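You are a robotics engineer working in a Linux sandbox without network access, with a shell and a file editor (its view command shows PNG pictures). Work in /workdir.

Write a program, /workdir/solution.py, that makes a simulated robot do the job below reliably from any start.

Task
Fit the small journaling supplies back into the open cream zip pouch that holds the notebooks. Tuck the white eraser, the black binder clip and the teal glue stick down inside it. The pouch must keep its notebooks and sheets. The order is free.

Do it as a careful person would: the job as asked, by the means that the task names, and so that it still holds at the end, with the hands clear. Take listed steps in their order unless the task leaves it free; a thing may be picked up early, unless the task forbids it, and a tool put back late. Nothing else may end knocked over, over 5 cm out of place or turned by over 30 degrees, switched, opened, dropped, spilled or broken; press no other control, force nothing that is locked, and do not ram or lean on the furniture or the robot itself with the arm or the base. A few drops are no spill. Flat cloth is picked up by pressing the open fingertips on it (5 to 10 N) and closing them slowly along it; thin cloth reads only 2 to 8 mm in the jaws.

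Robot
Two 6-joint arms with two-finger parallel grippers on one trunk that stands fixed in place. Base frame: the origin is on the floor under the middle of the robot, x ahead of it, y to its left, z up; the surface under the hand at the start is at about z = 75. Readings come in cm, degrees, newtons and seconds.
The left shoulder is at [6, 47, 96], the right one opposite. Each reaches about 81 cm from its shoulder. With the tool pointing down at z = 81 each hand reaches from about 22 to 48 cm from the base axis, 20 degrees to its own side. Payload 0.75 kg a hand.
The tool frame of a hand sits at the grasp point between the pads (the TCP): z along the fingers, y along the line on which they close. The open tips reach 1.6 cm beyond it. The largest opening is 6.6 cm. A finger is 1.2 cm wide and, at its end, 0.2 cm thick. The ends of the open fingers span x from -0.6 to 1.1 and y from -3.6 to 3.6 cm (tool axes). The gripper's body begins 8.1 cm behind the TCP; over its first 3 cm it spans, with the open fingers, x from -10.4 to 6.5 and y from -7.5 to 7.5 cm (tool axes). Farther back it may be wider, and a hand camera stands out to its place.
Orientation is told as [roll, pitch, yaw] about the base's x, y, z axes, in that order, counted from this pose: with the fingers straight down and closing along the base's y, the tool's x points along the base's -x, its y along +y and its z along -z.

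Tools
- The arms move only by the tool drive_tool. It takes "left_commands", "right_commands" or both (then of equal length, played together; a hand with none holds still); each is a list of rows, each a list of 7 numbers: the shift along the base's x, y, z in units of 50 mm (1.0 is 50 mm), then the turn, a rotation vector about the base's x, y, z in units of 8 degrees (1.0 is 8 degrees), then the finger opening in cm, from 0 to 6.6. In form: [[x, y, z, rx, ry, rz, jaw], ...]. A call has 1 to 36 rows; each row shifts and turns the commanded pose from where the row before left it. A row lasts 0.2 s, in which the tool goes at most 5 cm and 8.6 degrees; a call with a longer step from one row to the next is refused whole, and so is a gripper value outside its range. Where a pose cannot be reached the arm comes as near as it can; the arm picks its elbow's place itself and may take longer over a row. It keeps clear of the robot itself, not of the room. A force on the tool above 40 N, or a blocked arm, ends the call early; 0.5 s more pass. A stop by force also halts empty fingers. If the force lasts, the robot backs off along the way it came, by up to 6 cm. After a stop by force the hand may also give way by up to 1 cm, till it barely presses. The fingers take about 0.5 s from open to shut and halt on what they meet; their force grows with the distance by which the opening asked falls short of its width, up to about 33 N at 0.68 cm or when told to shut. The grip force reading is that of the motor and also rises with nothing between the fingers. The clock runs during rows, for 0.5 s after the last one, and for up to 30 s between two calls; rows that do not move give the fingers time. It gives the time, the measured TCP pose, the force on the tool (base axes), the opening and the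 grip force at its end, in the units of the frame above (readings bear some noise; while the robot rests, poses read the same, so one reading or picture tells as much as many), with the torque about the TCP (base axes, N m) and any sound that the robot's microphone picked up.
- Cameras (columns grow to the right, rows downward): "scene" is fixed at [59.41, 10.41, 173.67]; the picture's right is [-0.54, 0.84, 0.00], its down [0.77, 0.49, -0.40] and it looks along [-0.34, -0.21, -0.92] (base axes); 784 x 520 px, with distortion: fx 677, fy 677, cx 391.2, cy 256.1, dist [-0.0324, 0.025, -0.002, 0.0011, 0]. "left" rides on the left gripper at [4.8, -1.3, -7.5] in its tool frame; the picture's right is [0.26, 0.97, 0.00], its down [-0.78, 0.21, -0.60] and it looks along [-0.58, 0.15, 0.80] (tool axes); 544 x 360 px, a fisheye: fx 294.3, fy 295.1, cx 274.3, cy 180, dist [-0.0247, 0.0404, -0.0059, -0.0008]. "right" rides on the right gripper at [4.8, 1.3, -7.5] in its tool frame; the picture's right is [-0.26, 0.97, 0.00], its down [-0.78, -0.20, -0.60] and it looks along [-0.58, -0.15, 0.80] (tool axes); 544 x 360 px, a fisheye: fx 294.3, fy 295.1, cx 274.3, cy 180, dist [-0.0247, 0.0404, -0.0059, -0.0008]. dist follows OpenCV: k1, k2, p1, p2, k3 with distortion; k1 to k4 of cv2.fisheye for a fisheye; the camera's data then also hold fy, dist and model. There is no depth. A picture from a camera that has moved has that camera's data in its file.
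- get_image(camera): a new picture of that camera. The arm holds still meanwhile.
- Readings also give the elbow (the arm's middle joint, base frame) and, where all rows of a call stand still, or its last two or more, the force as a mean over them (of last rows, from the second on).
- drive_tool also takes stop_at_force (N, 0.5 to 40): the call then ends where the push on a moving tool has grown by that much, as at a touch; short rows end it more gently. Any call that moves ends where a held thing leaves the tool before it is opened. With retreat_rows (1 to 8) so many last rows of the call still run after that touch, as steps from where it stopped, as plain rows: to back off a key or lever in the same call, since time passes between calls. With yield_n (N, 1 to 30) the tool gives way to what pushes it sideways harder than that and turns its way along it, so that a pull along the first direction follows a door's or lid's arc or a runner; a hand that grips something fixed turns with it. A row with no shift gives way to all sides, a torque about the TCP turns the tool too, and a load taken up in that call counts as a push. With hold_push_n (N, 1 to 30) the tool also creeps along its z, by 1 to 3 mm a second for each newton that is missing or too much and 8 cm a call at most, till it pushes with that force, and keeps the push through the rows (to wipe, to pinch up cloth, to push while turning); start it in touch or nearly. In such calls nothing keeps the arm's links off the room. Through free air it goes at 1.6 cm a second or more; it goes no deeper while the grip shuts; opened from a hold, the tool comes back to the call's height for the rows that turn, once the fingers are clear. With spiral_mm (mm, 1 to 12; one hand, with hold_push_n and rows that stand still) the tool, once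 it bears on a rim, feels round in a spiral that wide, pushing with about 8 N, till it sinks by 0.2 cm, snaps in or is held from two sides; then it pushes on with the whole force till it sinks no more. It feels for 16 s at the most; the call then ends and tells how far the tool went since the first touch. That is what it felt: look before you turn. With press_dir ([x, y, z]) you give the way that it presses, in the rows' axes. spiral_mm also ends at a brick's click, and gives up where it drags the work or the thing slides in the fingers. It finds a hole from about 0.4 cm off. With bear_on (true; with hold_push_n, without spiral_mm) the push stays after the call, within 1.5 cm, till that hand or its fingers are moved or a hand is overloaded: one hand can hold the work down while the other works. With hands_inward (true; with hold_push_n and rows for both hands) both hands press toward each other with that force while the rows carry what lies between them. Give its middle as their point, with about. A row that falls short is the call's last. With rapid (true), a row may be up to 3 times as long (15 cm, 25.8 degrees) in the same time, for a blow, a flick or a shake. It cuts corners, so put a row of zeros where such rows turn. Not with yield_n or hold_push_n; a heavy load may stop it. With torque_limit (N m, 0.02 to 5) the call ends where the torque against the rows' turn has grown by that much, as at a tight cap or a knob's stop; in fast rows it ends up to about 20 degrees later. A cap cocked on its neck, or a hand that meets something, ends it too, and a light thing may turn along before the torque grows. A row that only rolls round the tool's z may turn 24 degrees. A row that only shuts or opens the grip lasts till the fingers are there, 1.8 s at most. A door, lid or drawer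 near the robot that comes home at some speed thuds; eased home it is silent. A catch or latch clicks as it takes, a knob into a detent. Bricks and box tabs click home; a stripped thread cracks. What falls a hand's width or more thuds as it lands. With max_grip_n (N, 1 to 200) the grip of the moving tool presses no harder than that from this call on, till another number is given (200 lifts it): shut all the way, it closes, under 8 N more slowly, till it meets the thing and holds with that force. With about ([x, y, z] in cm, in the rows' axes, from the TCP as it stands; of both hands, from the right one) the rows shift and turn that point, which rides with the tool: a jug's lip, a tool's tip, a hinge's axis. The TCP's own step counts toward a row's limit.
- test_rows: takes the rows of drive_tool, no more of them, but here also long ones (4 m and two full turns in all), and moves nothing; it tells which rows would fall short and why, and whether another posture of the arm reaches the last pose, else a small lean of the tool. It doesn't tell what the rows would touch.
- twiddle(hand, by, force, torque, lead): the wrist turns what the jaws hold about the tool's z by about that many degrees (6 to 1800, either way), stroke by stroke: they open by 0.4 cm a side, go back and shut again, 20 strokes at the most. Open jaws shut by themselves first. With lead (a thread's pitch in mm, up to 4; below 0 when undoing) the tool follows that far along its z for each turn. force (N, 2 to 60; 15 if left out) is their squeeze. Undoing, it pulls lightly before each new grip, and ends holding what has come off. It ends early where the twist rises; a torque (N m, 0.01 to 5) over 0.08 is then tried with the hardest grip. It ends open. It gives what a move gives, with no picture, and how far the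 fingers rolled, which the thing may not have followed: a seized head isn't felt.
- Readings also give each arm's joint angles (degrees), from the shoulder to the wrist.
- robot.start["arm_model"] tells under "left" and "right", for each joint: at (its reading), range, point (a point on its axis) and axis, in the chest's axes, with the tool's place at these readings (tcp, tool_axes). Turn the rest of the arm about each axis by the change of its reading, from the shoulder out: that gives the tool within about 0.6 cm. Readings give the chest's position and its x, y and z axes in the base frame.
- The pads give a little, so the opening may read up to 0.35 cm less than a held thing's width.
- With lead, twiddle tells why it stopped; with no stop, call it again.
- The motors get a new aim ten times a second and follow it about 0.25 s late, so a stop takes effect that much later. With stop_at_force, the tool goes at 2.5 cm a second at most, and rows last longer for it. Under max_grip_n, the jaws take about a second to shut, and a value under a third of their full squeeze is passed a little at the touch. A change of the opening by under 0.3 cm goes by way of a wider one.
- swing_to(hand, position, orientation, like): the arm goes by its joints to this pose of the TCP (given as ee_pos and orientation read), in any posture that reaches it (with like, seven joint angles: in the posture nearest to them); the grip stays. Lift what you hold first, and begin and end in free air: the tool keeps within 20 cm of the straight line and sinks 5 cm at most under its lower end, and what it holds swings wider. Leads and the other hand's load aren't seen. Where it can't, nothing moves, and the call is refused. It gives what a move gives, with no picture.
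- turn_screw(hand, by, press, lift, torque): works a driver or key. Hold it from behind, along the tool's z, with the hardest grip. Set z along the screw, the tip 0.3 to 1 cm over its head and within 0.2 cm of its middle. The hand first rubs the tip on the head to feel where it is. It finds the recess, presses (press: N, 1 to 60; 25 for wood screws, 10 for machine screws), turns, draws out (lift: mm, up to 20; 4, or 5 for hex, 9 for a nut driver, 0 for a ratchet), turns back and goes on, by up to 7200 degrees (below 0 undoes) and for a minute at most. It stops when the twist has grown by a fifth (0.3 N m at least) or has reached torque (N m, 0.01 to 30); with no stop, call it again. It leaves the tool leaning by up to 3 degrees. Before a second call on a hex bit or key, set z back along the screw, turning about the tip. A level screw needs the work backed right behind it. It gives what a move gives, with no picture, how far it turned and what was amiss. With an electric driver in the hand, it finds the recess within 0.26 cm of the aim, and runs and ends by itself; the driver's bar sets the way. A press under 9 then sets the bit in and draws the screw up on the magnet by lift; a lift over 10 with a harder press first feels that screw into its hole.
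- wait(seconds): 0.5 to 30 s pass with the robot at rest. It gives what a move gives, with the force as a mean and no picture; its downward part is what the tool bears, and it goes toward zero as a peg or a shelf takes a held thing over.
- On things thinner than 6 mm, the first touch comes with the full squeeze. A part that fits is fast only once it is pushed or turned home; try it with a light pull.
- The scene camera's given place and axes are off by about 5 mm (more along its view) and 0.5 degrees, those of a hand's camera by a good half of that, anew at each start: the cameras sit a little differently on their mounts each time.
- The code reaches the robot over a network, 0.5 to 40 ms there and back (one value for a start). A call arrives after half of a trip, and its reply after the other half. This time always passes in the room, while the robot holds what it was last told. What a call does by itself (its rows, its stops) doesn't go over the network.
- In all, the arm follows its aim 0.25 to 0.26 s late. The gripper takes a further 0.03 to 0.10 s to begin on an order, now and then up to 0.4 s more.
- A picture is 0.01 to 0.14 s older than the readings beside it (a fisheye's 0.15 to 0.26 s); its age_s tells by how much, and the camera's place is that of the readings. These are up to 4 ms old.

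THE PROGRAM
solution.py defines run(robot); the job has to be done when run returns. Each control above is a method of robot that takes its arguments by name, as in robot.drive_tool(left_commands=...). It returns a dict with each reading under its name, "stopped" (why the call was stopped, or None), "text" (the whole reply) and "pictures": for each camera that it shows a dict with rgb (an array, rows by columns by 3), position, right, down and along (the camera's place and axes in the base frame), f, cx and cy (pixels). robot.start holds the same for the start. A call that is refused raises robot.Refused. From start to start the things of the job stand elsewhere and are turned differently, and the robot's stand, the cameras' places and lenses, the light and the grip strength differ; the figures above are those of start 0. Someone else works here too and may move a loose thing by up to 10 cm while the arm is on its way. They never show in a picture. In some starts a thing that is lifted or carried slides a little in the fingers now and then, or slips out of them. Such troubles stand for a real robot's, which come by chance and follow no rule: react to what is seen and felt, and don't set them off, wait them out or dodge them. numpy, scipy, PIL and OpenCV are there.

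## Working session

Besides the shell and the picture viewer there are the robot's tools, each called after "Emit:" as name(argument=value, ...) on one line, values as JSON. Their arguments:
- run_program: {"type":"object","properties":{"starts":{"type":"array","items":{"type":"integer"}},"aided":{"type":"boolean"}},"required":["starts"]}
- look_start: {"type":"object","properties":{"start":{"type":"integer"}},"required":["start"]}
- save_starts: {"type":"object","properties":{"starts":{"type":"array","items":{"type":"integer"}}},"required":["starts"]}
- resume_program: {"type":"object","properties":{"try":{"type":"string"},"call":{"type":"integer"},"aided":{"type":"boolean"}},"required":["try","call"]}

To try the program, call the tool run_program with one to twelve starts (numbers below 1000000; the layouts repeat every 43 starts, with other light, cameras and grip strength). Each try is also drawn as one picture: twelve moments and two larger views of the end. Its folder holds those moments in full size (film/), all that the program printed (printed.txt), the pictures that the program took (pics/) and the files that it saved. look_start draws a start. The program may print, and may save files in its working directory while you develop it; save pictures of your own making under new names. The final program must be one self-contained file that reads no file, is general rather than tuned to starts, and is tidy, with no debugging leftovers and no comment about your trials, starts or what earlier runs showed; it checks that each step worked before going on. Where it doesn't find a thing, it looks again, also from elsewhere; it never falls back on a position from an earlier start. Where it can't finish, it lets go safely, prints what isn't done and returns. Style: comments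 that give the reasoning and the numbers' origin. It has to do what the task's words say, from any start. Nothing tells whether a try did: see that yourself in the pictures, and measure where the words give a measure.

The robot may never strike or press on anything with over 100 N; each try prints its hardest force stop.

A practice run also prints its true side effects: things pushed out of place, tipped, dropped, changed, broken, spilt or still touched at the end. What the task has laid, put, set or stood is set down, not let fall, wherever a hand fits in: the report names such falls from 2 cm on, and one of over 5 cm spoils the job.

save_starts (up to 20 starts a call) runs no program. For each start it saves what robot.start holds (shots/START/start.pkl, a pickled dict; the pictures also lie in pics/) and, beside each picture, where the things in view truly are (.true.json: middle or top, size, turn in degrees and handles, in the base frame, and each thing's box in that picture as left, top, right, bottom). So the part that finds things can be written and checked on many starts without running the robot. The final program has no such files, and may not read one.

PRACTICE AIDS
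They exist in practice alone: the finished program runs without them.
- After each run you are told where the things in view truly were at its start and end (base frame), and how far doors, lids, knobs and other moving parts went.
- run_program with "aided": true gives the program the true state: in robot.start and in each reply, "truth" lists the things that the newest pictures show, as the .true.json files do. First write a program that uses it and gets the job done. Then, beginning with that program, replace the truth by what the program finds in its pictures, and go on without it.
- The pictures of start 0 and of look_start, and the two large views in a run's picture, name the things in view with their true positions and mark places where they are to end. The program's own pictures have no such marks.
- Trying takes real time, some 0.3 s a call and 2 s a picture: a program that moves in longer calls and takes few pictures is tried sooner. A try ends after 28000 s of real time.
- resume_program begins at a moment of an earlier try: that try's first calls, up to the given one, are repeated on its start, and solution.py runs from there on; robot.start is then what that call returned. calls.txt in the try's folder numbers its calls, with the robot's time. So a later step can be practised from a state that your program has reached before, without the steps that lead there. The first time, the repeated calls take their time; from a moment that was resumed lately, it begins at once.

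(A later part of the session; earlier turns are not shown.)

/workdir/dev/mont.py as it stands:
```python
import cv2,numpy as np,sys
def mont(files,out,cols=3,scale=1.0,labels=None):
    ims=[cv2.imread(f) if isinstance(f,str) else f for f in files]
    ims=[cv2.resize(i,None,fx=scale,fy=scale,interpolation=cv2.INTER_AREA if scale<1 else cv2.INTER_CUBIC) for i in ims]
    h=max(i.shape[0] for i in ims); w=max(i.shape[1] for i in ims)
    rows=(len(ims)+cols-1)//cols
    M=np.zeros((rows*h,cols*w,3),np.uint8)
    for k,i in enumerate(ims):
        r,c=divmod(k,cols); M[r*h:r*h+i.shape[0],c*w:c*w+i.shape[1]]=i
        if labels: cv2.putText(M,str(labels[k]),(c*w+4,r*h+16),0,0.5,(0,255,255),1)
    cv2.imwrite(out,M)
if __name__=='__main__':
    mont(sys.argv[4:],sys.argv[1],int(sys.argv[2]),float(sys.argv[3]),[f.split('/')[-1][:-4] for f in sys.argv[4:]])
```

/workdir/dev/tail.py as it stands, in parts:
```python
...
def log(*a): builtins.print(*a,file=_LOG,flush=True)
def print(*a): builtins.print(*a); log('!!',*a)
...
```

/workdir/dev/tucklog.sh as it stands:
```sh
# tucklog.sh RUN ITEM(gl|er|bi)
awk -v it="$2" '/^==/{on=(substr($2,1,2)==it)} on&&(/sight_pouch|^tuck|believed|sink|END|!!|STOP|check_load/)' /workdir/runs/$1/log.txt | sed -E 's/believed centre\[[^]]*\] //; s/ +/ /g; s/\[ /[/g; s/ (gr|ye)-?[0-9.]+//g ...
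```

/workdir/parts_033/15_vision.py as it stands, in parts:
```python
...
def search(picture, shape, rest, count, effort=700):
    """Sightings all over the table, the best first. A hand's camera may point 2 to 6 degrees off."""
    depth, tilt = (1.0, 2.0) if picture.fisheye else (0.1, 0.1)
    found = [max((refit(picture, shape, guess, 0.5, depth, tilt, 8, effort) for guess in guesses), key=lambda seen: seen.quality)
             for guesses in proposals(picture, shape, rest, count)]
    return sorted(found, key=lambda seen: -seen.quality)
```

```bash
cd /workdir && for s in 131 147 151; do echo "##### $s"; sh dev/tucklog.sh 033_start$s bi; done; echo "##### 140"; sh dev/tucklog.sh 033_start140 er
```

```text
##### 131
hit> 231_right sight_pouch ca q0.52 r0.00 v0.54 d[-1.5 -0.4 0.1] w[1. -1. 2.]
 233_right sight_pouch ca q0.42 r0.00 v1.00 d[0.2 -0.7 0.1] w[1. -0. 0.]
 235_right check_load foot[-3.4 0.1 3.4] tilt56 lean1
 235_right sight_pouch ca q0.41 r0.00 v0.27 d[-0.4 1. -0.3] w[-0. 1. 1.]
tuck right q[26. 41. 70. 65. 48. 89.] tilt56 foot[-3.4 0.1 3.4]
 foot[-3.6 -0.5 88.6] | 
 foot[-1.2 -0.3 88.2] | 
FREE> foot[-1.9 -0.8 83.3] | 
!! binder clip: the notebooks are not where they seemed
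 270_right sight_pouch ca q-0.00 r0.00 v0.18 d[-0.4 -2.6 -2. ] w[-0. 1. -1.]
 272_right sight_pouch ca q0.13 r0.00 v1.00 d[-0.5 1.3 1.1] w[-1. -0. 1.]
!! binder clip: the pouch is not to be seen
 287_right sight_pouch ca q0.08 r0.00 v0.13 d[-0.4 -3.4 -2.7] w[0. 1. -1.]
 289_right sight_pouch ca q0.10 r0.00 v0.76 d[-0.6 -0.7 -0.5] w[1. 2. -2.]
!! binder clip: the pouch is not to be seen
hit>!! Not in the pouch: binder clip.
##### 147
hit> 289_right sight_pouch ca q0.51 r0.00 v0.67 d[-0.9 -0.2 -0.8] w[-0. -1. 2.]
 291_right sight_pouch ca q0.49 r0.00 v0.98 d[-0.1 -0.3 0.2] w[-0. -1. -0.]
 293_right check_load foot[-3.5 -0.1 4.5] tilt52 lean-1
 293_right sight_pouch ca q0.43 r0.00 v0.22 d[-1. 0.3 0.7] w[0. -0. 1.]
tuck right q[33. 41. 70. 57. 34. 83.] tilt52 foot[-3.5 -0.1 4.5]
 foot[-3.3 0.2 87.5] | 
 foot[-1.2 -0.3 88.2] | 
hit> foot[-1.4 -0.8 84.8] | 
 foot[-1.6 -1. 85.1] | 
 foot[-1. -2.5 85.1] | 
FREE> foot[-1.4 -2.8 83.5] | 
FREE> foot[-0.8 -1.8 81.8] | 
hit> foot[-0.5 -1.7 83.5] | 
FREE> foot[-0.8 -2. 81.1] | 
!! binder clip: the pouch is not to be seen
!! binder clip: the pouch is not to be seen
!! Not in the pouch: binder clip.
##### 151
hit>hit>hit> 228_right sight_pouch ca q0.52 r0.00 v0.61 d[-1.6 -1. -0.5] w[1. -2. 2.]
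 230_right sight_pouch ca q0.47 r0.00 v0.96 d[-0.4 -0.4 -0.2] w[-0. -0. 1.]
 232_right check_load foot[-3.2 0. 4.1] tilt49 lean0
 232_right sight_pouch ca q0.52 r0.00 v0.35 d[0.8 1.2 0.3] w[-0. -0. -0.]
tuck right q[27. 31. 84. 58. 46. 92.] tilt49 foot[-3.2 0. 4.1]
 foot[-4.8 -0.7 88.9] | 
 foot[-1.2 -0.2 88.3] | 
hit> foot[-1.5 -0.8 84.8] | 
 foot[-1.7 -0.9 85. ] | 
 foot[-1.3 -2.5 85.2] | 
FREE> foot[-1.7 -2.8 83.6] | 
FREE> foot[-1.3 -2.1 81.4] | 
hit> foot[-0.8 -2. 83.5] | 
FREE> foot[-1.3 -2.2 80.9] | 
!! binder clip: the pouch is not to be seen
!! binder clip: the pouch is not to be seen
!! Not in the pouch: binder clip.
##### 140
FREE>STOP 123 stopped in row 7 (right hand): the held thing left the tool; the commanded pose is now the measured one
!! eraser: it slipped out of the fingers
FREE>hit>hit> 188_right sight_pouch ca q0.46 r0.00 v0.73 d[0.7 -0.4 0.6] w[-0. 4. -5.]
 190_right sight_pouch ca q0.40 r0.00 v1.00 d[0.3 -0.2 -0.1] w[1. -0. -1.]
 192_right check_load foot[-2.5 -0. 5.5] tilt42 lean-1
 196_right sight_pouch ca q0.53 r0.00 v0.84 d[0.6 -0.2 0.6] w[-0. 2. -5.]
 198_right sight_pouch ca q0.51 r0.00 v0.86 d[0.1 0.1 -0. ] w[-0. 0. -1.]
 200_right check_load foot[-1.8 -0.2 7.3] tilt28 lean-0
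 200_right sight_pouch ca q0.36 r0.00 v0.28 d[-0.1 -0.5 -0.2] w[-0. -0. 1.]
tuck right q[40. 40. 66. 20. 27. 130.] tilt28 foot[-1.8 -0.2 7.3]
 foot[-4.5 2.7 88. ] | 
 foot[2.3 -0.3 88.3] | 
FREE> foot[1.9 -0.8 83.5] | 
!! eraser: the notebooks are not where they seemed
 240_right sight_pouch ca q0.47 r0.00 v0.94 d[-0.6 -0.3 0.9] w[-1. 1. -3.]
 242_right check_load foot[-3.4 -0.5 6.7] tilt46 lean-2
 246_right sight_pouch ca q0.54 r0.00 v0.85 d[0.4 -0.4 0.5] w[1. 3. -5.]
 248_right sight_pouch ca q0.48 r0.00 v1.00 d[-0.3 -0.4 0.2] w[-1. -1. -1.]
 250_right check_load foot[-4.1 -0.5 6.4] tilt54 lean-2
 250_right sight_pouch ca q0.35 r0.00 v0.17 d[-0.6 0.2 -0.2] w[0. -0. 1.]
tuck right q[37. 36. 69. 37. 30. 106.] tilt54 foot[-4.1 -0.5 6.4]
 foot[-4.4 -0.3 88.6] | 
 foot[2.1 -0.3 88.3] | 
hit> foot[1.6 -0.8 84.5] | 
 foot[1.6 -0.9 84.7] | 
 foot[2.6 -2.9 84.6] | 
hit> foot[2.8 -3.2 84.2] | 
 foot[2.6 -3.3 84.4] | 
 foot[2.8 -3.2 85.1] | 
hit> foot[2.7 -3.4 84.3] | 
 foot[2.6 -3.4 84.8] | 
 foot[2.6 -3.8 84.7] | 
hit> foot[2.5 -4.2 83.8] | 
 foot[2.5 -4.2 84. ] | 
 foot[2.7 -4.1 84.7] | 
hit> foot[2.6 -4.4 83.6] | 
 foot[2.6 -4.3 84.1] | 
 foot[2.7 -4.5 84.3] | 
hit> foot[2.8 -4.8 83.4] | 
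 foot[2.7 -4.8 83.9] | 
 foot[2.7 0.1 85.5] | 
!! eraser: it finds no gap
 350_right sight_pouch ca q0.45 r0.00 v0.70 d[-0.6 -0.6 0.7] w[1. 1. -4.]
 352_right sight_pouch ca q0.46 r0.00 v1.00 d[0.1 -0.8 0.4] w[0. 1. -2.]
 354_right check_load foot[-4.1 -0.5 6.4] tilt54 lean-2
 354_right sight_pouch ca q0.20 r0.00 v0.14 d[0.1 -0.1 0. ] w[-0. -0. 1.]
tuck right q[35. 33. 79. 65. 27. 79.] tilt54 foot[-4.1 -0.5 6.4]
 foot[-5.5 0.4 88.2] | 
 foot[2.3 -0.4 88.1] | 
FREE> foot[1.8 -0.8 83.4] | 
!! eraser: the notebooks are not where they seemed
 393_right sight_pouch ca q0.52 r0.00 v0.74 d[-0.4 -0.9 0.8] w[-2. 1. -7.]
 395_right sight_pouch ca q0.46 r0.00 v1.00 d[0.4 -0.2 0.1] w[-0. 1. -0.]
 397_right check_load foot[-2.8 -0.8 7.4] tilt44 lean-5
 400_right sight_pouch ca q0.50 r0.00 v0.87 d[0.6 -0.1 0.5] w[0. 1. -6.]
 402_right sight_pouch ca q0.51 r0.00 v0.86 d[-0. -0. -0.1] w[0. -0. -1.]
 404_right check_load foot[-2.4 -0.8 7.5] tilt34 lean-6
 404_right sight_pouch ca q0.29 r0.00 v0.19 d[0.3 -0.5 -0.2] w[0. -0. 0.]
tuck right q[38. 37. 68. 30. 29. 112.] tilt34 foot[-2.4 -0.8 7.5]
 foot[-5.4 1.3 89.1] | 
 foot[2.2 -0.2 88.2] | 
FREE> foot[1.7 -0.8 83. ] | 
!! eraser: the notebooks are not where they seemed
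hit>
```

```bash
cd /workdir && cat dev/tail.py; cat dev/lib.py; ls runs/033_start131 | head -20
```

```text
# ======== development logging (not part of the solution)
import builtins, pickle, time as _time
_LOG=open('log.txt','w'); _REC=[]; _S={'n':0,'truth':{},'pic':None,'job':None}
def log(*a): builtins.print(*a,file=_LOG,flush=True)
def print(*a): builtins.print(*a); log('!!',*a)
_NAMES={id(GLUE_SHAPE):'glue stick',id(HELD_GLUE_SHAPE):'glue stick',id(ERASER_SHAPE):'eraser',id(HELD_ERASER_SHAPE):'eraser',id(CLIP_SHAPE):'binder clip',id(POUCH_SHAPE):'canvas zip pouch'}
def _pp(p): return (p.origin.copy(),p.axes.copy())
def _tpouch():
    t=_S['truth'].get('canvas zip pouch')
    if t:
        k=np.array(t['corners']); P=Pose.upright(at_height(t['centre'],0),bearing(k[0]-k[1]+k[3]-k[2]))
        if 'TP' not in _S or np.linalg.norm(P.origin-_S['TP'].origin)>1.2: _S['TP']=P; log('  true pouch',P.origin.round(1),round(P.heading))
        return _S['TP']
def _where(n):
    t=_S['now'].get(n); P=_tpouch()
    return '' if not(t and P) else f"{n[:2]}{P.local(t['centre']).round(1)} t{t.get('tilt')} {t.get('foot_top_z')}"
class _Tipped(Exception): pass
class _Robot:
    def __init__(s,r): s.r=r; s.start=r.start; s.Refused=r.Refused; s.t=0
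    def drive_tool(s,**k):
        _S['n']+=1; o=s.r.drive_tool(**k); s.t=o['time_s']
        h='left' if 'left_commands' in k else 'right'; a=[a for a in _S['job'].arms if a.name==h][0]
        _REC.append(dict(kind='drive',n=_S['n'],who=[__import__('sys')._getframe(i).f_code.co_name for i in (2,3,4,5)],rows=len(k[h+'_commands']),cmd=a.commanded.origin.copy(),pos=np.array(o[h+'_ee_pos']),force=np.array(o[h+'_contact_force']),gap=o[h+'_finger_gap'],stop=o['stopped']))
        if o['stopped']: log('STOP',_S['n'],o['stopped'])
        return o
    def get_image(s,camera):
        _S['n']+=1; o=s.r.get_image(camera=camera); _S['pic']=f"{_S['n']:03d}_{camera}"
        _S['now']={t['name']:t for t in o.get('truth',[])}; _S['truth'].update(_S['now'])
        if _S['now'].get('canvas zip pouch',{}).get('centre',[0,0,99])[2]<79: _S['tipped']=_S.get('tipped',0)+1
        if _S.get('tipped',0)>1: log('!! TIPPED'); raise _Tipped
        arm=[a for a in _S['job'].arms if a.name==camera]
        _REC.append(dict(kind='pic',pic=_S['pic'],truth=_S['now'],gap=arm[0].gap if arm else None,tool=_pp(arm[0].pose) if arm else None,load=(arm[0].load.supply.name,_pp(arm[0].load.pose)) if arm and arm[0].load else None,pouch=_pp(_S['job'].pouch) if _S['job'].pouch else None)); return o
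_pinit=Picture.__init__
def _pi(s,*a): _pinit(s,*a); s.name=_S['pic']
Picture.__init__=_pi
_search,_fit=search,fit; _depth=[0]
def search(picture,shape,rest,count,*a):
    _depth[0]+=1; r=_search(picture,shape,rest,count,*a); _depth[0]-=1; n=_NAMES[id(shape)]; t=_S['now'].get(n)
    _REC.append(dict(kind='search',pic=picture.name,name=n,rest=_pp(rest),found=[(_pp(x.pose),x.quality,x.in_view) for x in r]))
    return r
def fit(picture,shape,guess,shifts,turns,effort=3000):
    r=_fit(picture,shape,guess,shifts,turns,effort)
    if not _depth[0]:
        n=_NAMES[id(shape)]; who=__import__('sys')._getframe(1).f_code.co_name; who=__import__('sys')._getframe(2).f_code.co_name if who=='refit' else who
        _REC.append(dict(kind='fit',who=who,pic=picture.name,name=n,guess=_pp(guess),shifts=shifts,turns=turns,effort=effort,pose=_pp(r.pose),q=r.quality,v=r.in_view))
        if who!='<genexpr>': log(f'  {picture.name} {who} {n[:2]} q{r.quality:.2f} r{r.relief:.2f} v{r.in_view:.2f} d{guess.local(r.pose.origin).round(1)} w{(turn_between(guess.axes,r.pose.axes)@guess.axes).round()}')
    return r
def _wrap(cls,name,before=None,after=None):
    f=getattr(cls,name)
    def g(s,*a,**k):
        if before: before(s,*a,**k)
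        r=f(s,*a,**k)
        if after: after(r,s,*a,**k)
        return r
    setattr(cls,name,g)
def _cand(r,s,picture,supply,*a):
    t=_S['now'].get(supply.name)
    log(f'  {picture.name} cand {supply.name[:2]}',' '.join(f"{x.quality:.2f}/{x.relief:.2f}@{x.pose.origin[:2].round().astype(int)}"+('*' if t and np.linalg.norm((x.pose.origin-t['centre'])[:2])<4 else '') for x in r[:3]), f"true {t['centre']} {t['yaw']}" if t and supply is _S.get('sup') else '')
_wrap(Job,'candidates',after=_cand)
_wrap(Job,'locate',before=lambda s,sup,**k:(_S.update(sup=sup),log(f'{"  confirm" if k else "=="} {sup.name} t={s.robot.t}')),after=lambda r,s,sup,**k:r and log('  located',r.origin.round(1),round(r.heading)))
_wrap(Job,'take',before=lambda s,sup,p,a,g:log(f'take {a.name} hd{bearing(g.pose.axes[:,2]):.0f} tilt{np.degrees(np.arccos(-g.pose.axes[2,2])):.0f} open{g.opening:.1f} cost{g.cost:.1f} comfort{s.comfort(a,g):.0f} q{a.inverse(g.pose).round()}'),
      after=lambda r,s,sup,p,a,g:log(f'  taken gap {a.gap} foot{a.load.foot.round(1)} tilt{a.load.tilt:.0f}'))
_wrap(Job,'set_down',before=lambda s,a,g:log('set_down',g.origin.round()))
_wrap(Job,'plan_move',before=lambda *a:_S.update(c=_time.process_time()),after=lambda r,*a:log('  plan_move',bool(r),round(_time.process_time()-_S['c'],1),'s'))
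def _sp(r,s,a):
    _S['P']=r[1]; log(f'tuck {a.name} q{a.q.round()} tilt{a.load.tilt:.0f} foot{a.load.foot.round(1)}'); _S['in']=a; _state(a,False)
def _state(a,look=True):
    if not a.load or not _S['truth'] and not _S.get('P'): return
    if look and _S['truth']: a.look()
    L=a.load; P=_S['P']; T=a.pose@L.pose
    log(f"   believed centre{(P.local(T.origin)+RIM*UP).round(1)} foot{(P.local(a.pose.place(L.foot))+RIM*UP).round(1)} | {_where(L.supply.name)} "+(' '.join(f"{m[:2]}{_tpouch().local(_S['now'][m]['centre'])[1]:.1f}" for m in ('kraft card','grey notebook','yellow notebook') if m in _S['now']) if _tpouch() else ''))
_wrap(Job,'sight_pouch',after=_sp)
_wrap(Arm,'bob',after=lambda r,a,*x,**k:(log('   sink',r) if k.get('give') else log('   hop'),_S.get('in') is a and _state(a)))
_wrap(Arm,'creep',after=lambda r,a,*x,**k:_S.get('in') is a and _state(a))
_wrap(Arm,'line',after=lambda r,a,*x,**k:k.get('give') and (log('   sink',r),_S.get('in') is a and _state(a)))
def _done(r,s,a):
    _S['in']=None
    if _S['truth']: a.look(); log('  END',' | '.join(filter(None,map(_where,('glue stick','eraser','binder clip')))),_S['truth']['canvas zip pouch']['centre'])
_wrap(Job,'tuck',after=_done)
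_wrap(Job,'check_load',after=lambda r,s,a,p:log(f'  {p.name} check_load foot{a.load.foot.round(1)} tilt{a.load.tilt:.0f} lean{a.load.lean:.0f}'))
_wrap(Job,'poke',before=lambda s,a:log('   sink poke'))
_wrap(Job,'sinks',after=lambda r,s,a:log('   gone',r,a.gap))
_wrap(Job,'recover',before=lambda s:_S.update({'in':None}))
_wrap(Job,'__init__',after=lambda r,s,robot:_S.update(job=s))
_run=run
def run(robot):
    _S['now']={}
    try: _run(_Robot(robot))
    except _Tipped: print('pouch tipped')
    finally: pickle.dump(_REC,open('rec.pkl','wb')); log('cpu',round(_time.process_time()))
_wrap(Job,'clip_on_books',after=lambda r,s:log('  on books',r))
def _st(a):
    if _S['truth']: a.look(); log('   stroke',_where('binder clip'))
_wrap(Job,'stroke',before=lambda s,a,p:(log('  STROKE'),_S.update(stroke=a)),after=lambda r,s,a,p:_S.update(stroke=None))
_wrap(Arm,'creep',after=lambda r,a,*x,**k:_S.get('stroke') and _st(a))
_wrap(Arm,'bob',after=lambda r,a,*x,**k:_S.get('stroke') and _st(a))
import glob,json,pickle,sys,time
sys.path.insert(0,'/workdir/dev')
for _f in sorted(glob.glob('/workdir/parts/*.py')): exec(compile(open(_f).read(),_f,'exec'))
from mont import mont
from cam import truths
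def shot(path):
    p=json.load(open(path+'.json')); p['rgb']=cv2.imread(path+'.png')[...,::-1].copy(); return p
def tool_of(sh,side):
    "tool pose from the camera's pose"
    r=np.array([.26*side,.97,0]); d=np.array([-.78,.205*side,-.6]); a=np.array([-.58,.15*side,.8])
    u,_,v=np.linalg.svd(np.array([r,d,a]).T); mount=Pose([4.83,-1.28*side,-7.54],u@v)
    u,_,v=np.linalg.svd(np.transpose([sh['right'],sh['down'],sh['along']])); return Pose(sh['position'],u@v)@mount.inverse()
def pic(path,gap=None):
    sh=shot(path)
    if 'scene' in path or gap is None: return Picture(sh)
    T=tool_of(sh,1 if 'left' in path else -1); F=finger_points(gap)
    P=Picture(sh,[T.place(F[F[:,1]*s>0]) for s in (-1,1)]); P.tool=T; return P
def draw(P,shape,pose,size,out=300,also=(),centre=None,text=''):
    c=pose.origin if centre is None else centre
    a,b=P.pixels(c); k=P.pixels_per_cm(c)*size/out
    im=cv2.warpAffine(np.uint8(P.rgb[...,::-1]),np.array([[k,0,a-out/2*k],[0,k,b-out/2*k]]),(out,out),flags=cv2.INTER_CUBIC|cv2.WARP_INVERSE_MAP)
    for p,col in [*((q,(255,128,0)) for q in also),(pose,(0,255,0))]:
        pts=shape.outline(p.local(P.camera.origin),90 if size<16 else 160)[0]
        for u in (P.pixels(p.place(pts))-[a,b])/k+out/2: cv2.circle(im,tuple(np.int32(u*16)),14,col,-1,cv2.LINE_AA,4)
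    cv2.putText(im,text,(3,out-5),0,.45,(0,255,255),1)
    return im
def true_pose(t):
    n=t['name']
    if n=='glue stick': return Pose(t['centre'],turn(LEFT*90))
    if n=='canvas zip pouch':
        k=np.array(t['corners']); return Pose.upright(at_height(t['centre'],75),bearing(k[0]-k[1]+k[3]-k[2]))
    return Pose.upright(t['centre'],t['yaw']+(90 if n=='binder clip' else 0))
SH={'glue stick':GLUE_SHAPE,'eraser':ERASER_SHAPE,'binder clip':CLIP_SHAPE,'canvas zip pouch':POUCH_SHAPE}
SUP={s.name:s for s in (GLUE,ERASER,CLIP)}
class Run:
    def __init__(s,name):
        s.name=name; s.R=pickle.load(open(f'/workdir/runs/{name}/rec.pkl','rb'))
        fs=sorted((f[:-4] for f in glob.glob(f'/workdir/runs/{name}/pics/*.png') if not f.split('/')[-1].startswith('000')),key=lambda f:int(f.split('/')[-1].split('_')[0]))
        s.pics={r['pic']:dict(r,path=f) for r,f in zip([r for r in s.R if r['kind']=='pic'],fs)}
        s.fits=[r for r in s.R if r['kind']=='fit']
    def pic(s,n):
        r=s.pics[n]; sh=shot(r['path'])
        if r['tool'] is None: return Picture(sh)
        T=Pose(*r['tool']); P=Picture(sh,[T.place(p) for p in finger_solids(r['gap'])]); P.tool=T; return P
def show(ims,cols,scale=1.0): mont(ims,'/workdir/view/m.png',min(cols,len(ims)),scale)
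def whole(run,k,fits=True):
    P=run.pic(k); im=np.uint8(P.rgb[...,::-1]).copy(); c,_=cv2.findContours(np.uint8(P.free==0),cv2.RETR_LIST,1); cv2.drawContours(im,c,-1,(0,120,0),1)
    for n,t in run.pics[k]['truth'].items():
        if n in SUP: cv2.circle(im,np.int32(P.pixels(np.array(t['centre']))),3,(0,0,255))
    def dr(n,p,col):
        p=Pose(*p)
        for u in P.pixels(p.place(SH[n].outline(p.local(P.camera.origin),120 if 'pouch' in n else 50)[0])): cv2.circle(im,tuple(np.int32(u*16)),12,col,-1,cv2.LINE_AA,4)
    for r in run.R:
        if r.get('pic')==k and r['kind']=='fit': dr(r['name'],r['pose'],(0,255,0))
        if r.get('pic')==k and r['kind']=='search' and 'pouch' not in r['name']:
            for p,q,v in r['found'][:3]: dr(r['name'],p,(0,255,255))
    cv2.putText(im,run.name[4:]+' '+k,(3,15),0,.5,(0,255,255)); return im
calls.txt
film
film.png
log.txt
pics
printed.txt
rec.pkl
solution.py
```

```bash
cd /workdir && for s in 129 132 136 138 142 158 160; do echo "##### $s"; sh dev/tucklog.sh 033_start$s bi | grep -v sight_pouch; done; ls runs/033_start147/film; ls runs | tr '\n' ' '
```

```text
##### 129
 191_right check_load foot[-3.3 -0.2 4.1] tilt53 lean1
tuck right q[19. 27. 90. 61. 52. 83.] tilt53 foot[-3.3 -0.2 4.1]
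 foot[-4.7 -0.3 88.6] | 
 foot[-1.2 -0.2 88.2] | 
hit> foot[-1.5 -0.6 85.4] | 
 foot[-1.6 -0.8 85.6] | 
 foot[-1.3 -2.7 85.7] | 
FREE> foot[-1.6 -2.9 84.3] | 
FREE> foot[-1.1 -2.4 81.8] | 
hit> foot[-0.6 -2.2 84. ] | 
FREE> foot[-1.1 -2.3 81.5] | 
!! All three are in the pouch.
##### 132
 188_right check_load foot[-2.8 -0.1 3.5] tilt50 lean-0
tuck right q[30. 36. 73. 54. 48. 99.] tilt50 foot[-2.8 -0.1 3.5]
 foot[-4.5 0.2 89.1] | 
 foot[-1.1 -0.3 88.3] | 
hit> foot[-1.6 -0.7 85. ] | 
 foot[-1.8 -0.9 85. ] | 
 foot[-1.4 -2.5 85.3] | 
FREE> foot[-1.6 -2.7 83.7] | 
FREE> foot[-1.3 -2. 82.1] | 
hit> foot[-1. -1.9 84.3] | 
FREE> foot[-1.3 -2. 82.1] | 
!! All three are in the pouch.
##### 136
 240_right check_load foot[-3. 0.4 3.4] tilt50 lean-1
tuck right q[35. 44. 60. 46. 39. 94.] tilt50 foot[-3. 0.4 3.4]
 foot[-4.1 -0.4 89.9] | 
 foot[-1.2 -0.4 88. ] | 
hit> foot[-1.2 -0.6 87. ] | 
 foot[-1.4 -0.6 87.5] | 
 foot[-1.6 -3. 87.3] | 
hit> foot[-1.7 -3.2 86.6] | 
 foot[-1.7 -3.4 87.1] | 
 foot[-1.7 -3.5 86.9] | 
FREE> foot[-1.8 -3.5 85.7] | 
FREE> foot[-1.6 -3.2 83.9] | 
hit> foot[-1.5 -2.8 86.9] | 
FREE> foot[-1.8 -3. 84.3] | 
##### 138
STOP 170 stopped in row 2 (right hand): the force on the tool passed its limit at 48 N (the readings are from after the stop); the commanded pose is n
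!! binder clip: the fingers met something
STOP 184 stopped in row 3 (right hand): the force on the tool passed its limit at 45 N (the readings are from after the stop); the commanded pose is n
!! binder clip: the fingers met something
hit>STOP 204 stopped in row 1 (right hand): the force on the tool passed its limit at 40 N (the readings are from after the stop); the commanded pose 
hit>STOP 218 stopped in row 1 (right hand): the force on the tool passed its limit at 40 N (the readings are from after the stop); the commanded pose 
 247_right check_load foot[-2.9 0.3 3.2] tilt53 lean-0
tuck right q[33. 43. 59. 51. 49. 107.] tilt53 foot[-2.9 0.3 3.2]
 foot[-4. -0.4 90.4] | 
 foot[-1.2 -0.4 88.1] | 
hit> foot[-1.3 -0.6 86.5] | 
 foot[-1.4 -0.8 86.9] | 
 foot[-1.2 -3.1 86.8] | 
FREE> foot[-1.2 -3.4 85.4] | 
FREE> foot[-1. -2.3 84.3] | 
hit> foot[-0.9 -2.1 86.7] | 
FREE> foot[-1.2 -2.2 84.4] | 
!! All three are in the pouch.
##### 142
STOP 201 stopped in row 1 (right hand): the force on the tool passed its limit at 40 N (the readings are from after the stop); the commanded pose is n
 243_right check_load foot[-3.2 -0. 4.1] tilt51 lean0
tuck right q[30. 41. 68. 53. 41. 90.] tilt51 foot[-3.2 -0. 4.1]
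 foot[-5.1 -0.1 88.9] | 
 foot[-1. -0.2 88.2] | 
hit> foot[-1.1 -0.5 87.4] | 
 foot[-1.1 -0.6 87.9] | 
 foot[-1.4 -3.3 87.6] | 
FREE> foot[-1.5 -3.6 86.1] | 
FREE> foot[-1.4 -2.9 84. ] | 
hit> foot[-1.1 -2.7 86.5] | 
FREE> foot[-1.5 -2.8 84. ] | 
!! All three are in the pouch.
##### 158
 241_right check_load foot[-3.3 -0. 3.9] tilt50 lean0
tuck right q[27. 47. 54. 47. 43. 94.] tilt50 foot[-3.3 -0. 3.9]
 foot[-3.4 0.7 88.8] | 
 foot[-1.2 -0.3 88.2] | 
hit> foot[-1.4 -0.5 85.8] | 
 foot[-1.3 -0.6 86.2] | 
 foot[-1.3 -2.7 86. ] | 
FREE> foot[-1.8 -3. 84.5] | 
FREE> foot[-1.2 -2.4 82.5] | 
hit> foot[-0.7 -2.2 85.4] | 
FREE> foot[-1.1 -2.4 82.7] | 
!! All three are in the pouch.
##### 160
 183_right check_load foot[-3.3 0. 3.5] tilt51 lean-0
tuck right q[29. 38. 69. 52. 50. 101.] tilt51 foot[-3.3 0. 3.5]
 foot[-4.2 -0.1 89.4] | 
 foot[-1.2 -0.3 88.2] | 
hit> foot[-1.2 -0.5 87. ] | 
 foot[-1.3 -0.7 87.4] | 
 foot[-1.2 -3.1 87.4] | 
FREE> foot[-1.3 -3.4 85.7] | 
FREE> foot[-1.1 -2.8 83.6] | 
hit> foot[-0.9 -2.4 86.1] | 
FREE> foot[-1.4 -2.7 83.3] | 
!! All three are in the pouch.
00_0s.png
01_36s.png
02_71s.png
03_93s.png
04_124s.png
05_176s.png
06_231s.png
07_317s.png
08_401s.png
09_469s.png
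10_538s.png
11_597s.png
004_start20 005_start35 006_start35 007_start35 008_start2 008_start45 009_start35 010_start0 011_start35 012_start22 012_start31 012_start42 012_start7 013_start12 013_start25 013_start3 013_start7 013_start9 014_start14 014_start25 014_start3 014_start7 014_start9 015_start14 015_start22 015_start28 015_start3 016_start14 016_start28 016_start3 016_start31 016_start35 017_start14 017_start28 017_start31 017_start42 017_start57 018_start35 018_start9 019_start0 019_start3 020_start0 020_start26 020_start5 020_start9 021_start1 021_start10 021_start11 021_start13 021_start4 021_start5 021_start6 021_start8 022_start1 022_start15 022_start17 022_start18 022_start19 022_start4 022_start5 022_start8 023_start15 024_start15 024_start18 024_start4 025_start16 025_start20 025_start21 025_start23 025_start24 025_start27 025_start29 025_start41 026_start21 026_start25 026_start29 026_start30 026_start32 026_start33 026_start36 026_start38 027_start34 027_start37 027_start39 027_start40 027_start44 027_start48 027_start69 027_start71 028_start100 028_start103 028_start109 028_start115 028_start121 028_start127 028_start128 028_start87 028_start88 028_start90 028_start94 028_start98 029_start127 030_start87 031_start87 032_start87 033_start129 033_start131 033_start132 033_start136 033_start138 033_start140 033_start142 033_start147 033_start148 033_start151 033_start158 033_start160 
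```

View /workdir/runs/033_start147/film.png

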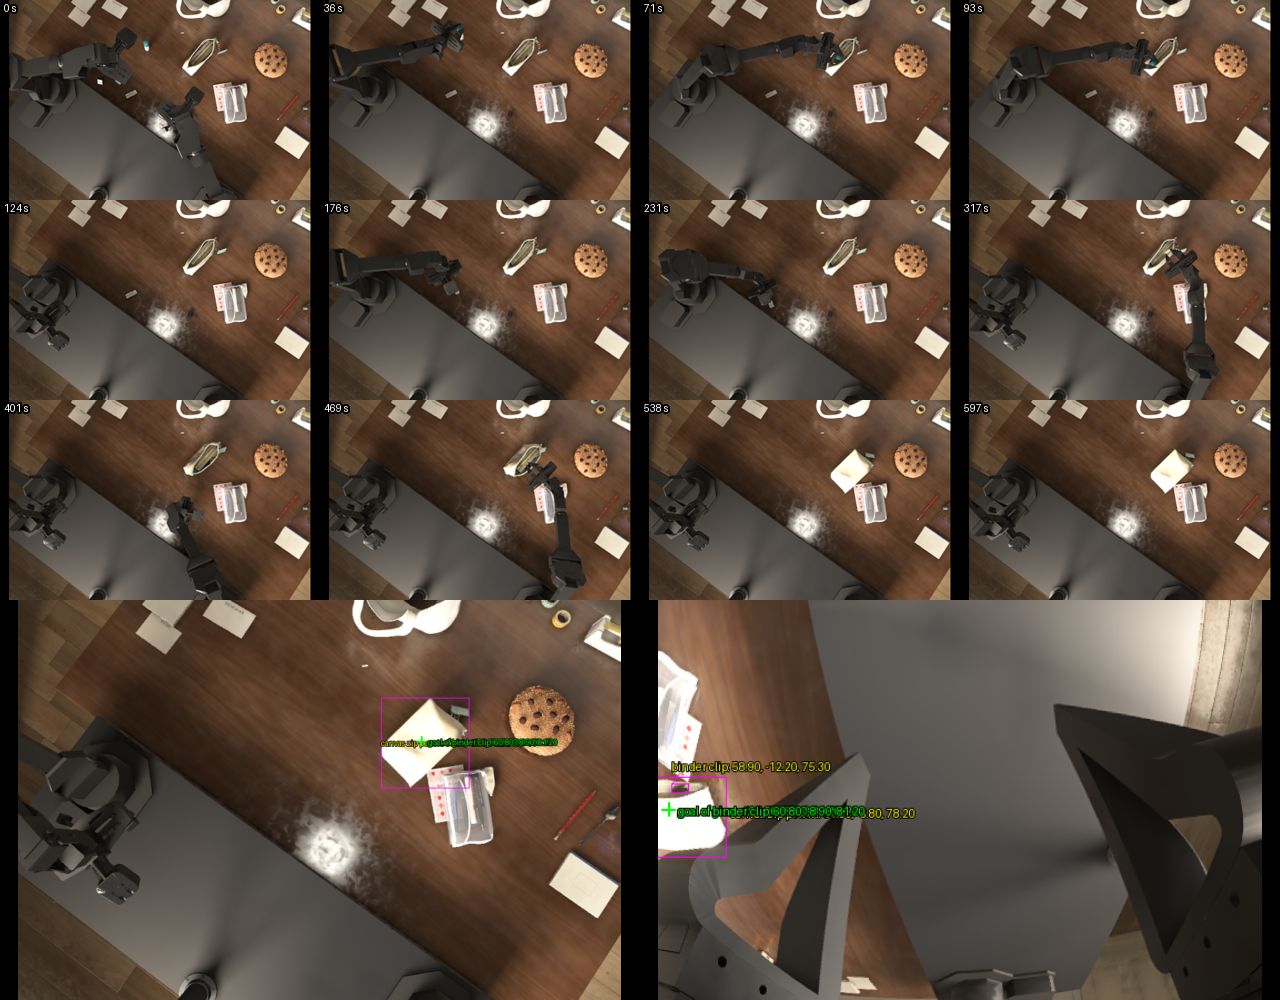

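```bash
cd /workdir && cat > dev/touches.py <<'EOF'
import glob,re,sys
for run in sorted(sum((glob.glob(f'/workdir/runs/{p}_*') for p in sys.argv[2:]),[])):
    it=None; out=[]
    for l in open(run+'/log.txt'):
        if l.startswith('=='): it=l.split()[1][:2]
        if it!=sys.argv[1]: continue
        if l.startswith('tuck'): out.append('\n     '+l.split()[1][0]+' '+re.search(r'foot\[.*?\]',l).group(0).replace('  ',' ')); on=True
        elif 'believed' in l and out:
            f=[float(x) for x in re.search(r'foot\[(.*?)\]',l).group(1).split()]
            t=re.search(r'\| \w\w\[(.*?)\] t(\S+) \[(.*?)\]',l)
            out.append(f'{f[1]:.1f}/{f[2]:.1f}'+(f'({float(t.group(1).split()[1]):.1f}/{t.group(3).split(",")[0]})' if t else ''))
        elif l.strip().startswith('sink') and out: out.append({'True':'F','False':'H','poke':'P'}[l.split()[1]])
        elif l.startswith('!!') and 'All' not in l and out: out.append(l.strip()[:40])
    print(run.split('/')[-1],' '.join(out))
EOF
python dev/touches.py bi 025 026 027 028 | cut -c1-330
```

```text
025_start16 
     r foot[-3.1 -0.4 4.1] 0.3/88.9(0.1/89.5) -1.2/88.3(-1.3/88.8) H -1.5/84.6(-1.6/85.3) -1.8/84.7(-1.8/85.4) -3.2/85.1(-3.4/85.7) F -3.4/83.8(-3.6/84.3) F -3.0/81.7(-3.3/82.3)
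025_start20 
     r foot[-3. -0.  4.1] 0.4/88.7(-0.3/89.2) -1.2/88.2(-1.9/88.7) H -1.6/84.8(-2.3/85.3) -1.7/85.2(-2.4/85.8) -3.1/85.4(-3.7/85.9) F -3.4/83.9(-4.0/84.5) F -3.0/81.9(-3.6/82.5) P -2.7/84.1(-3.4/77.9) F -2.9/81.5(-3.3/77.3)
025_start21 
     r foot[-3.  0.1 4. ] 0.1/88.6(-0.1/89.0) -1.2/88.2(-1.5/88.6) H -1.6/84.9(-1.8/85.3) -1.7/85.3(-1.9/85.8) -3.2/85.4(-3.4/85.8) F -3.5/84.0(-3.6/84.4) F -3.2/82.2(-3.4/82.6) P -3.2/84.4(-3.2/76.5) F -3.3/81.9(-3.1/74.9)
025_start23 
     r foot[-3.3 -0.2 4.8] 0.8/88.1(-0.1/87.9) -1.1/88.0(-1.8/87.7) H -1.5/85.7(-2.2/85.3) -1.5/86.2(-2.2/85.8) -3.5/86.2(-4.2/85.9) F -3.7/84.8(-4.4/84.4) F -3.5/82.3(-4.2/82.0)
025_start24 
     r foot[-3.4 0.  5.1] 1.1/87.0(0.2/88.1) -1.4/88.2(-2.2/89.4) F -1.7/84.1(-2.5/85.3) !! binder clip: the notebooks are not wh 
     r foot[-3.5 0.1 5.1] 0.2/88.2(-0.8/89.0) -1.1/88.4(-2.0/89.2) H -1.5/84.5(-2.3/85.3) -1.8/84.6(-2.6/85.4) -2.9/85.0(-3.8/85.9) F -3.2/83.7(-4.1/84.6) F -3.2/80.8(-4.1/81.7) P -3.1/82.1(-4.1/81.8) H -3.4/81.2(-4.4/81.0)
025_start27 
     r foot[-3.7 0.2 4.2] -0.3/88.8(-1.3/88.8) -1.3/88.4(-2.4/88.4) H -1.6/85.3(-2.6/85.3) -1.7/85.4(-2.7/85.4) -3.4/85.8(-4.4/85.8) F -3.6/84.0(-4.5/84.1) F -3.2/81.9(-4.1/81.9)
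025_start29 
     r foot[-2.6 -0.  3.1] 1.4/90.4(2.1/92.5) -1.2/88.2(-0.4/90.3) H -1.6/84.7(-0.7/86.8) -1.8/84.8(-0.9/87.0) -3.0/85.1(-2.2/87.1) H -3.2/84.9(-2.4/87.0) -3.3/85.1(-2.5/87.1) -3.5/85.7(-2.7/87.8) F -3.7/84.3(-2.9/86.3) F -3.7/82.9(-2.9/85.0) !! binder clip: it went down outside the !! binder clip: it is no longer where it H !! 
025_start41 
     l foot[-3. -0.3 4.1] 0.5/89.3(0.4/89.1) -1.2/88.2(-1.4/88.1) H -1.2/85.4(-1.5/85.2) -1.1/85.9(-1.4/85.7) -3.3/85.9(-3.6/85.7) F -3.3/84.4(-3.7/84.3) F -3.1/82.0(-3.4/81.9)
026_start21 
     r foot[-3.6 -0.1 4.8] -0.5/88.4(-1.3/88.8) -1.3/88.0(-2.1/88.4) H -1.5/84.6(-2.3/85.1) -1.6/85.0(-2.4/85.4) -3.1/85.1(-3.9/85.5) F -3.2/83.9(-4.1/84.4) F -3.3/80.8(-4.2/81.2) !! binder clip: it went down outside the !! binder clip: it is not to be seen !! binder clip: it is not to be seen !! binder clip: it is not to be see
026_start25 
     l foot[-2.7 0.1 3.9] -0.6/89.1(-1.2/88.0) -1.1/88.1(-1.7/87.0) F -0.8/83.4(-1.5/82.4) !! binder clip: the notebooks are not wh 
     l foot[-2.6 0.1 4. ] 0.0/89.3(-0.6/88.2) -1.1/88.2(-1.7/87.1) F -1.0/83.7(-1.6/82.6) !! binder clip: the notebooks are not wh 
     l foot[-2.7 0.1 4.1] 0.3/89.0(0.0/88.7) -1.2/88.2(-1.5/88.0) F -1.1/83.5(-1.5/83.3) !! binder clip: the notebooks are not wh 
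     l foot[-2.7 0.1 4.1] 0.0/89.4(-0.4/88.4) -1.3/88.2(-1.6/87.3) F -1.0/83.7(-1.3/82.8) !! binder clip: the notebooks are not wh 
     l foot[-2.7 0.1 4.2] 0.2/89.7(-0.1/88.8) -1.2/88.1(-1.5/87.2) F -0.9/83.6(-1.2/82.7) !! binder clip: the notebooks are not wh 
     l foot[-2.7 0.1 4.4] -0.1/89.6(-0.2/88.6) -1.2/88.2(-1.3/87.3) F -0.8/83.7(-1.0/82.8) !! binder clip: the notebooks are not wh H F 
     l foot[-3.6 0.2 4. ] 0.0/88.8(0.5/88.8) -1.2/88.1(-0.6/88.1) H -0.9/85.3(-0.3/85.1) -0.8/85.8(-0.3/85.6) -3.4/85.7(-2.7/85.5) F -3.6/84.7(-3.0/84.5) F -3.2/81.7(-2.5/81.4)
026_start29 
     r foot[-4.1 0.1 4.5] 1.4/88.7(1.5/87.8) -1.4/88.0(-1.4/87.0) H -1.6/86.0(-1.6/85.0) -1.8/86.0(-1.7/85.1) -3.4/86.5(-3.4/85.5) F -3.5/85.3(-3.5/84.2) F -3.7/82.0(-3.6/81.0) P -3.6/84.4(-3.7/80.8) F -3.8/81.9(-4.3/80.0)
026_start30 
     r foot[-3. -0.1 3.1] -0.4/89.6(0.5/87.7) -1.3/88.1(-0.5/86.2) H -1.5/87.4(-0.7/85.6) !! binder clip: the notebooks are not wh 
     r foot[-2.6 0.1 2. ] -0.2/89.5(1.0/87.1) -1.2/88.0(0.0/85.6) H -1.2/88.0(0.0/85.5) !! binder clip: the notebooks are not wh 
     r foot[-2.4 0.2 1.5] -0.2/89.7(1.1/86.7) -0.9/88.8(0.3/85.6) H -1.0/88.8(0.3/85.6) !! binder clip: the notebooks are not wh 
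     r foot[-2.5 0.1 1.4] 0.3/88.7(1.5/85.2) -0.9/88.6(0.4/85.1) H -1.0/88.6(0.2/85.1) !! binder clip: the notebooks are not wh 
     r foot[-2.5 0.2 1.6] 0.2/89.0(1.2/85.9) -1.0/88.3(-0.0/85.1) H -1.0/88.3(-0.1/85.1) !! binder clip: the notebooks are not wh H H 
     r foot[-3.1 -0.1 4.2] 0.3/89.5(-0.2/89.7) -1.1/88.2(-1.8/88.4) H -1.7/84.9(-2.3/85.2) -1.7/85.1(-2.3/85.4) -3.1/85.4(-3.8/85.5) F -3.4/84.2(-4.1/84.3) F -3.2/82.2(-4.0/82.4) P -3.3/84.0(-3.7/77.4) F -3.2/82.1(-3.6/74.9) !! Not in the pouch: eraser.
026_start32 
     r foot[-3.1 0.1 3.6] 1.3/88.4(0.8/87.8) -1.0/88.2(-1.6/87.7) H -1.4/85.6(-1.9/85.1) -1.5/86.1(-2.0/85.6) -3.4/86.1(-4.1/85.4) F -3.7/84.9(-4.4/84.1) F -3.5/83.3(-4.2/82.5) P -3.3/85.2(-3.4/76.8) F -3.5/83.2(-3.3/74.8)
026_start33 
     r foot[-4.3 0.1 4.3] 0.0/88.5(-0.9/88.1) -1.3/88.2(-2.1/87.8) H -1.6/85.5(-2.4/85.1) -1.6/85.9(-2.4/85.6) -3.5/85.9(-4.4/85.5) F -3.9/84.4(-4.7/84.0) F -3.3/81.4(-4.3/80.9) P -3.1/83.9(-3.3/82.4) F -3.4/81.2(-3.4/80.5)
026_start36 
     l foot[-3. -0.2 4.4] 0.0/89.6(0.2/88.6) -1.2/88.2(-1.1/87.3) H -1.2/86.0(-1.1/85.1) -1.1/86.1(-1.0/85.3) -3.1/86.4(-3.0/85.4) F -3.3/85.4(-3.1/84.4) F -3.3/83.0(-3.1/82.0)
026_start38 
     r foot[-3.1 -0.2 4.3] 0.2/89.0(-1.5/88.8) -1.1/88.2(-2.5/88.0) F -1.6/83.7(-3.0/83.6) !! binder clip: the notebooks are not wh 
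     r foot[-3.1 -0.2 4.3] -0.2/88.6(-1.6/88.4) -1.0/88.2(-2.3/88.1) F -1.7/83.5(-2.7/83.4) !! binder clip: the notebooks are not wh 
     r foot[-3.1 -0.2 4.4] -0.2/88.8(-1.5/88.8) -1.4/88.3(-2.6/88.3) F -1.8/83.4(-2.8/83.5) !! binder clip: the notebooks are not wh 
     r foot[-3.1 -0.3 4.4] -0.3/88.7(-1.7/88.7) -1.2/88.3(-2.6/88.3) F -1.8/83.2(-3.0/83.3) !! binder clip: the notebooks are not wh !! binder clip: the pouch does not show  
     r foot[-3.1 -0.3 4.4] 0.3/88.6(-1.4/88.8) -1.4/88.1(-2.9/88.3) F -1.8/83.5(-3.2/83.8) !! binder clip: the notebooks are not wh H H 
     r foot[-3.4 -0.2 5.1] 0.9/88.0(-0.5/87.9) -1.2/88.2(-2.4/88.1) F -1.8/83.5(-2.9/83.4) !! binder clip: the notebooks are not wh 
     r foot[-3.5 -0.1 5.1] -0.2/88.8(-1.4/88.6) -1.1/88.1(-2.3/87.9) H -1.4/86.0(-2.5/85.8) -1.4/86.4(-2.5/86.3) -3.7/86.4(-4.8/86.2) F -3.8/85.1(-5.0/84.9) F -3.6/82.0(-4.8/81.8)
027_start34 
     r foot[-2.5 -0.  3.6] 0.9/88.6(0.9/88.4) -0.3/88.1(-0.4/87.8) H -0.7/86.0(-0.8/85.7) -0.8/86.3(-0.8/86.1) -2.9/86.3(-3.1/86.0) F -3.1/85.2(-3.2/85.0) F -2.9/83.4(-3.1/83.2) P -2.7/85.3(-3.4/76.6) F -3.0/83.1(-3.4/74.5)
027_start37 
     r foot[-3.5 0.3 3.7] -0.2/89.0(-1.0/88.5) -0.3/88.2(-1.0/87.7) H -0.6/86.1(-1.2/85.7) -0.7/86.3(-1.3/85.9) -2.8/86.4(-3.5/85.9) F -3.1/85.0(-3.7/84.6) F -2.9/83.0(-3.5/82.5) P -2.7/85.1(-3.4/74.8) F -3.0/82.9(-3.4/74.7)
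027_start39 
     r foot[-3.1 0.  4. ] 0.1/88.6(-1.1/88.8) -0.3/88.1(-1.4/88.3) H -0.7/84.9(-1.8/85.2) -0.9/85.0(-2.0/85.2) -2.4/85.3(-3.5/85.5) F -2.7/83.8(-3.8/84.1) F -2.6/82.1(-3.6/82.3) P -2.5/84.2(-3.3/80.0) F -2.7/82.0(-3.3/80.0)
027_start40 
     r foot[-3.2 0.2 4. ] -0.2/89.5(0.1/89.1) -0.4/88.2(-0.2/87.7) H -0.7/85.9(-0.4/85.5) -0.8/85.9(-0.5/85.5) -2.9/86.1(-2.6/85.7) F -3.1/85.0(-2.8/84.6) F -2.9/83.0(-2.7/82.6) P -2.9/84.9(-3.3/74.7) F -3.0/82.8(-3.3/74.7)
027_start44 
     r foot[-3.  0.2 4.1] 0.3/89.1(0.3/88.5) -0.3/88.1(-0.4/87.5) H -0.7/86.4(-0.8/85.5) -0.7/87.0(-0.7/86.1) -3.0/86.8(-3.1/85.7) F -3.2/85.4(-3.4/84.4) F -3.0/83.4(-3.2/82.4) P -2.9/85.7(-3.3/74.8) F -3.1/83.1(-3.3/74.8)
027_start48 
     r foot[-3.2 0.3 3.9] 0.7/89.2(1.1/88.0) -0.3/88.3(0.3/87.1) H -0.4/87.5(0.1/86.4) -0.6/87.6(-0.0/86.4) -3.3/87.8(-2.9/86.6) F -3.4/86.5(-2.9/85.3) F -3.3/84.1(-3.0/82.9) P -3.4/86.0(-3.3/74.7) F -3.5/83.9(-3.3/74.7)
027_start69 
     l foot[-3. 0. 4.] -0.0/89.8(0.0/89.8) -0.3/88.2(-0.2/88.2) H 0.0/85.8(-0.0/85.8) 0.1/86.4(0.2/86.4) -2.7/85.9(-2.6/86.0) F -2.6/84.7(-2.6/84.8) F -2.8/82.6(-2.8/82.7) P -2.9/84.7(-2.9/79.3) F -2.6/82.4(-3.2/79.3)
027_start71 
     l foot[-3.6 0.  4.6] -0.8/88.9(-0.7/88.8) -0.4/88.1(0.2/87.9) H -0.1/85.9(0.4/85.7) 0.1/86.2(0.5/86.0) -2.7/86.0(-2.2/85.8) F -2.7/84.6(-2.2/84.4) F -3.0/82.0(-2.5/81.8) P -3.0/83.9(-2.8/78.0) F -2.9/81.8(-2.8/77.9)
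028_start100 
     r foot[-3.  0.2 4.1] 0.4/89.6 -0.3/88.1 H -0.6/85.4 -0.7/86.0 -2.7/85.8 F -3.0/83.8 F -2.5/82.6 P -2.3/85.1 F -2.5/82.6
028_start103 
     r foot[-3.  0.1 4. ] -0.1/89.0 -0.4/88.1 H -0.7/85.8 -0.7/86.2 -2.9/86.1 F -3.2/84.5 F -2.7/83.0 P -2.5/85.2 F -2.6/82.7
028_start109 
     r foot[-3.2 -0.  4. ] 0.8/87.9 -0.3/88.3 H -0.5/85.0 -0.6/85.0 -2.5/85.2 F -2.8/84.0 F -2.5/81.7 P -2.4/84.0 F -2.6/81.5
028_start115 
028_start121 
     l foot[-4.1 0.2 4.4] -1.1/87.8 -0.2/88.1 H -0.0/85.3 0.1/86.0 -2.9/85.5 F -2.9/84.2 F -2.9/81.0 P -3.2/83.7 F -2.8/80.8
028_start127 
     l foot[-3. -0.3 4. ] 0.6/89.5 -0.2/88.2 H -0.3/85.2 -0.2/85.8 -2.9/85.4 F -3.0/84.2 F -2.8/81.6 P -2.9/84.3 F -2.8/81.7
028_start128 
     r foot[-3.1 0.2 4.3] 0.5/88.5 -0.3/88.2 H -0.8/84.7 -0.9/85.2 -2.4/84.9 F -2.7/83.6 F -2.3/81.6 P -2.4/83.2 F -2.5/81.3
028_start87 
     r foot[-3.  0.2 4.1] 0.5/88.6 -0.2/88.2 H -0.5/85.3 -0.7/85.5 -2.6/85.4 F -2.8/84.1 F -2.7/82.4 P -2.7/84.7 F -2.7/82.5
028_start88 
     r foot[-3.6 -0.1 4.2] 0.0/88.6 -0.4/88.3 H -0.6/86.1 -0.8/86.6 -2.9/86.4 F -3.2/84.9 F -3.0/82.8 P -2.9/84.9 F -3.1/82.8
028_start90 
     r foot[-4. -0.1 4.3] 0.3/87.9 -0.2/88.1 H -0.6/85.2 -0.7/85.5 -2.8/85.5 F -2.9/84.0 F -2.7/80.7 P -2.4/83.4 F -2.6/80.6
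028_start94 
     r foot[-3.1 0.1 3.9] 1.2/88.3 -0.3/88.2 H -0.5/85.7 -0.7/86.1 -2.7/86.0 F -3.0/84.3 F -2.7/83.0 P -2.7/85.1 F -2.9/82.7
028_start98 
     r foot[-3.  0.3 3.7] -0.2/88.1 -0.3/88.2 H -0.6/85.7 -0.7/86.2 -2.8/86.0 F -3.1/84.5 F -2.8/82.9 P -2.7/85.2 F -2.9/82.8
```

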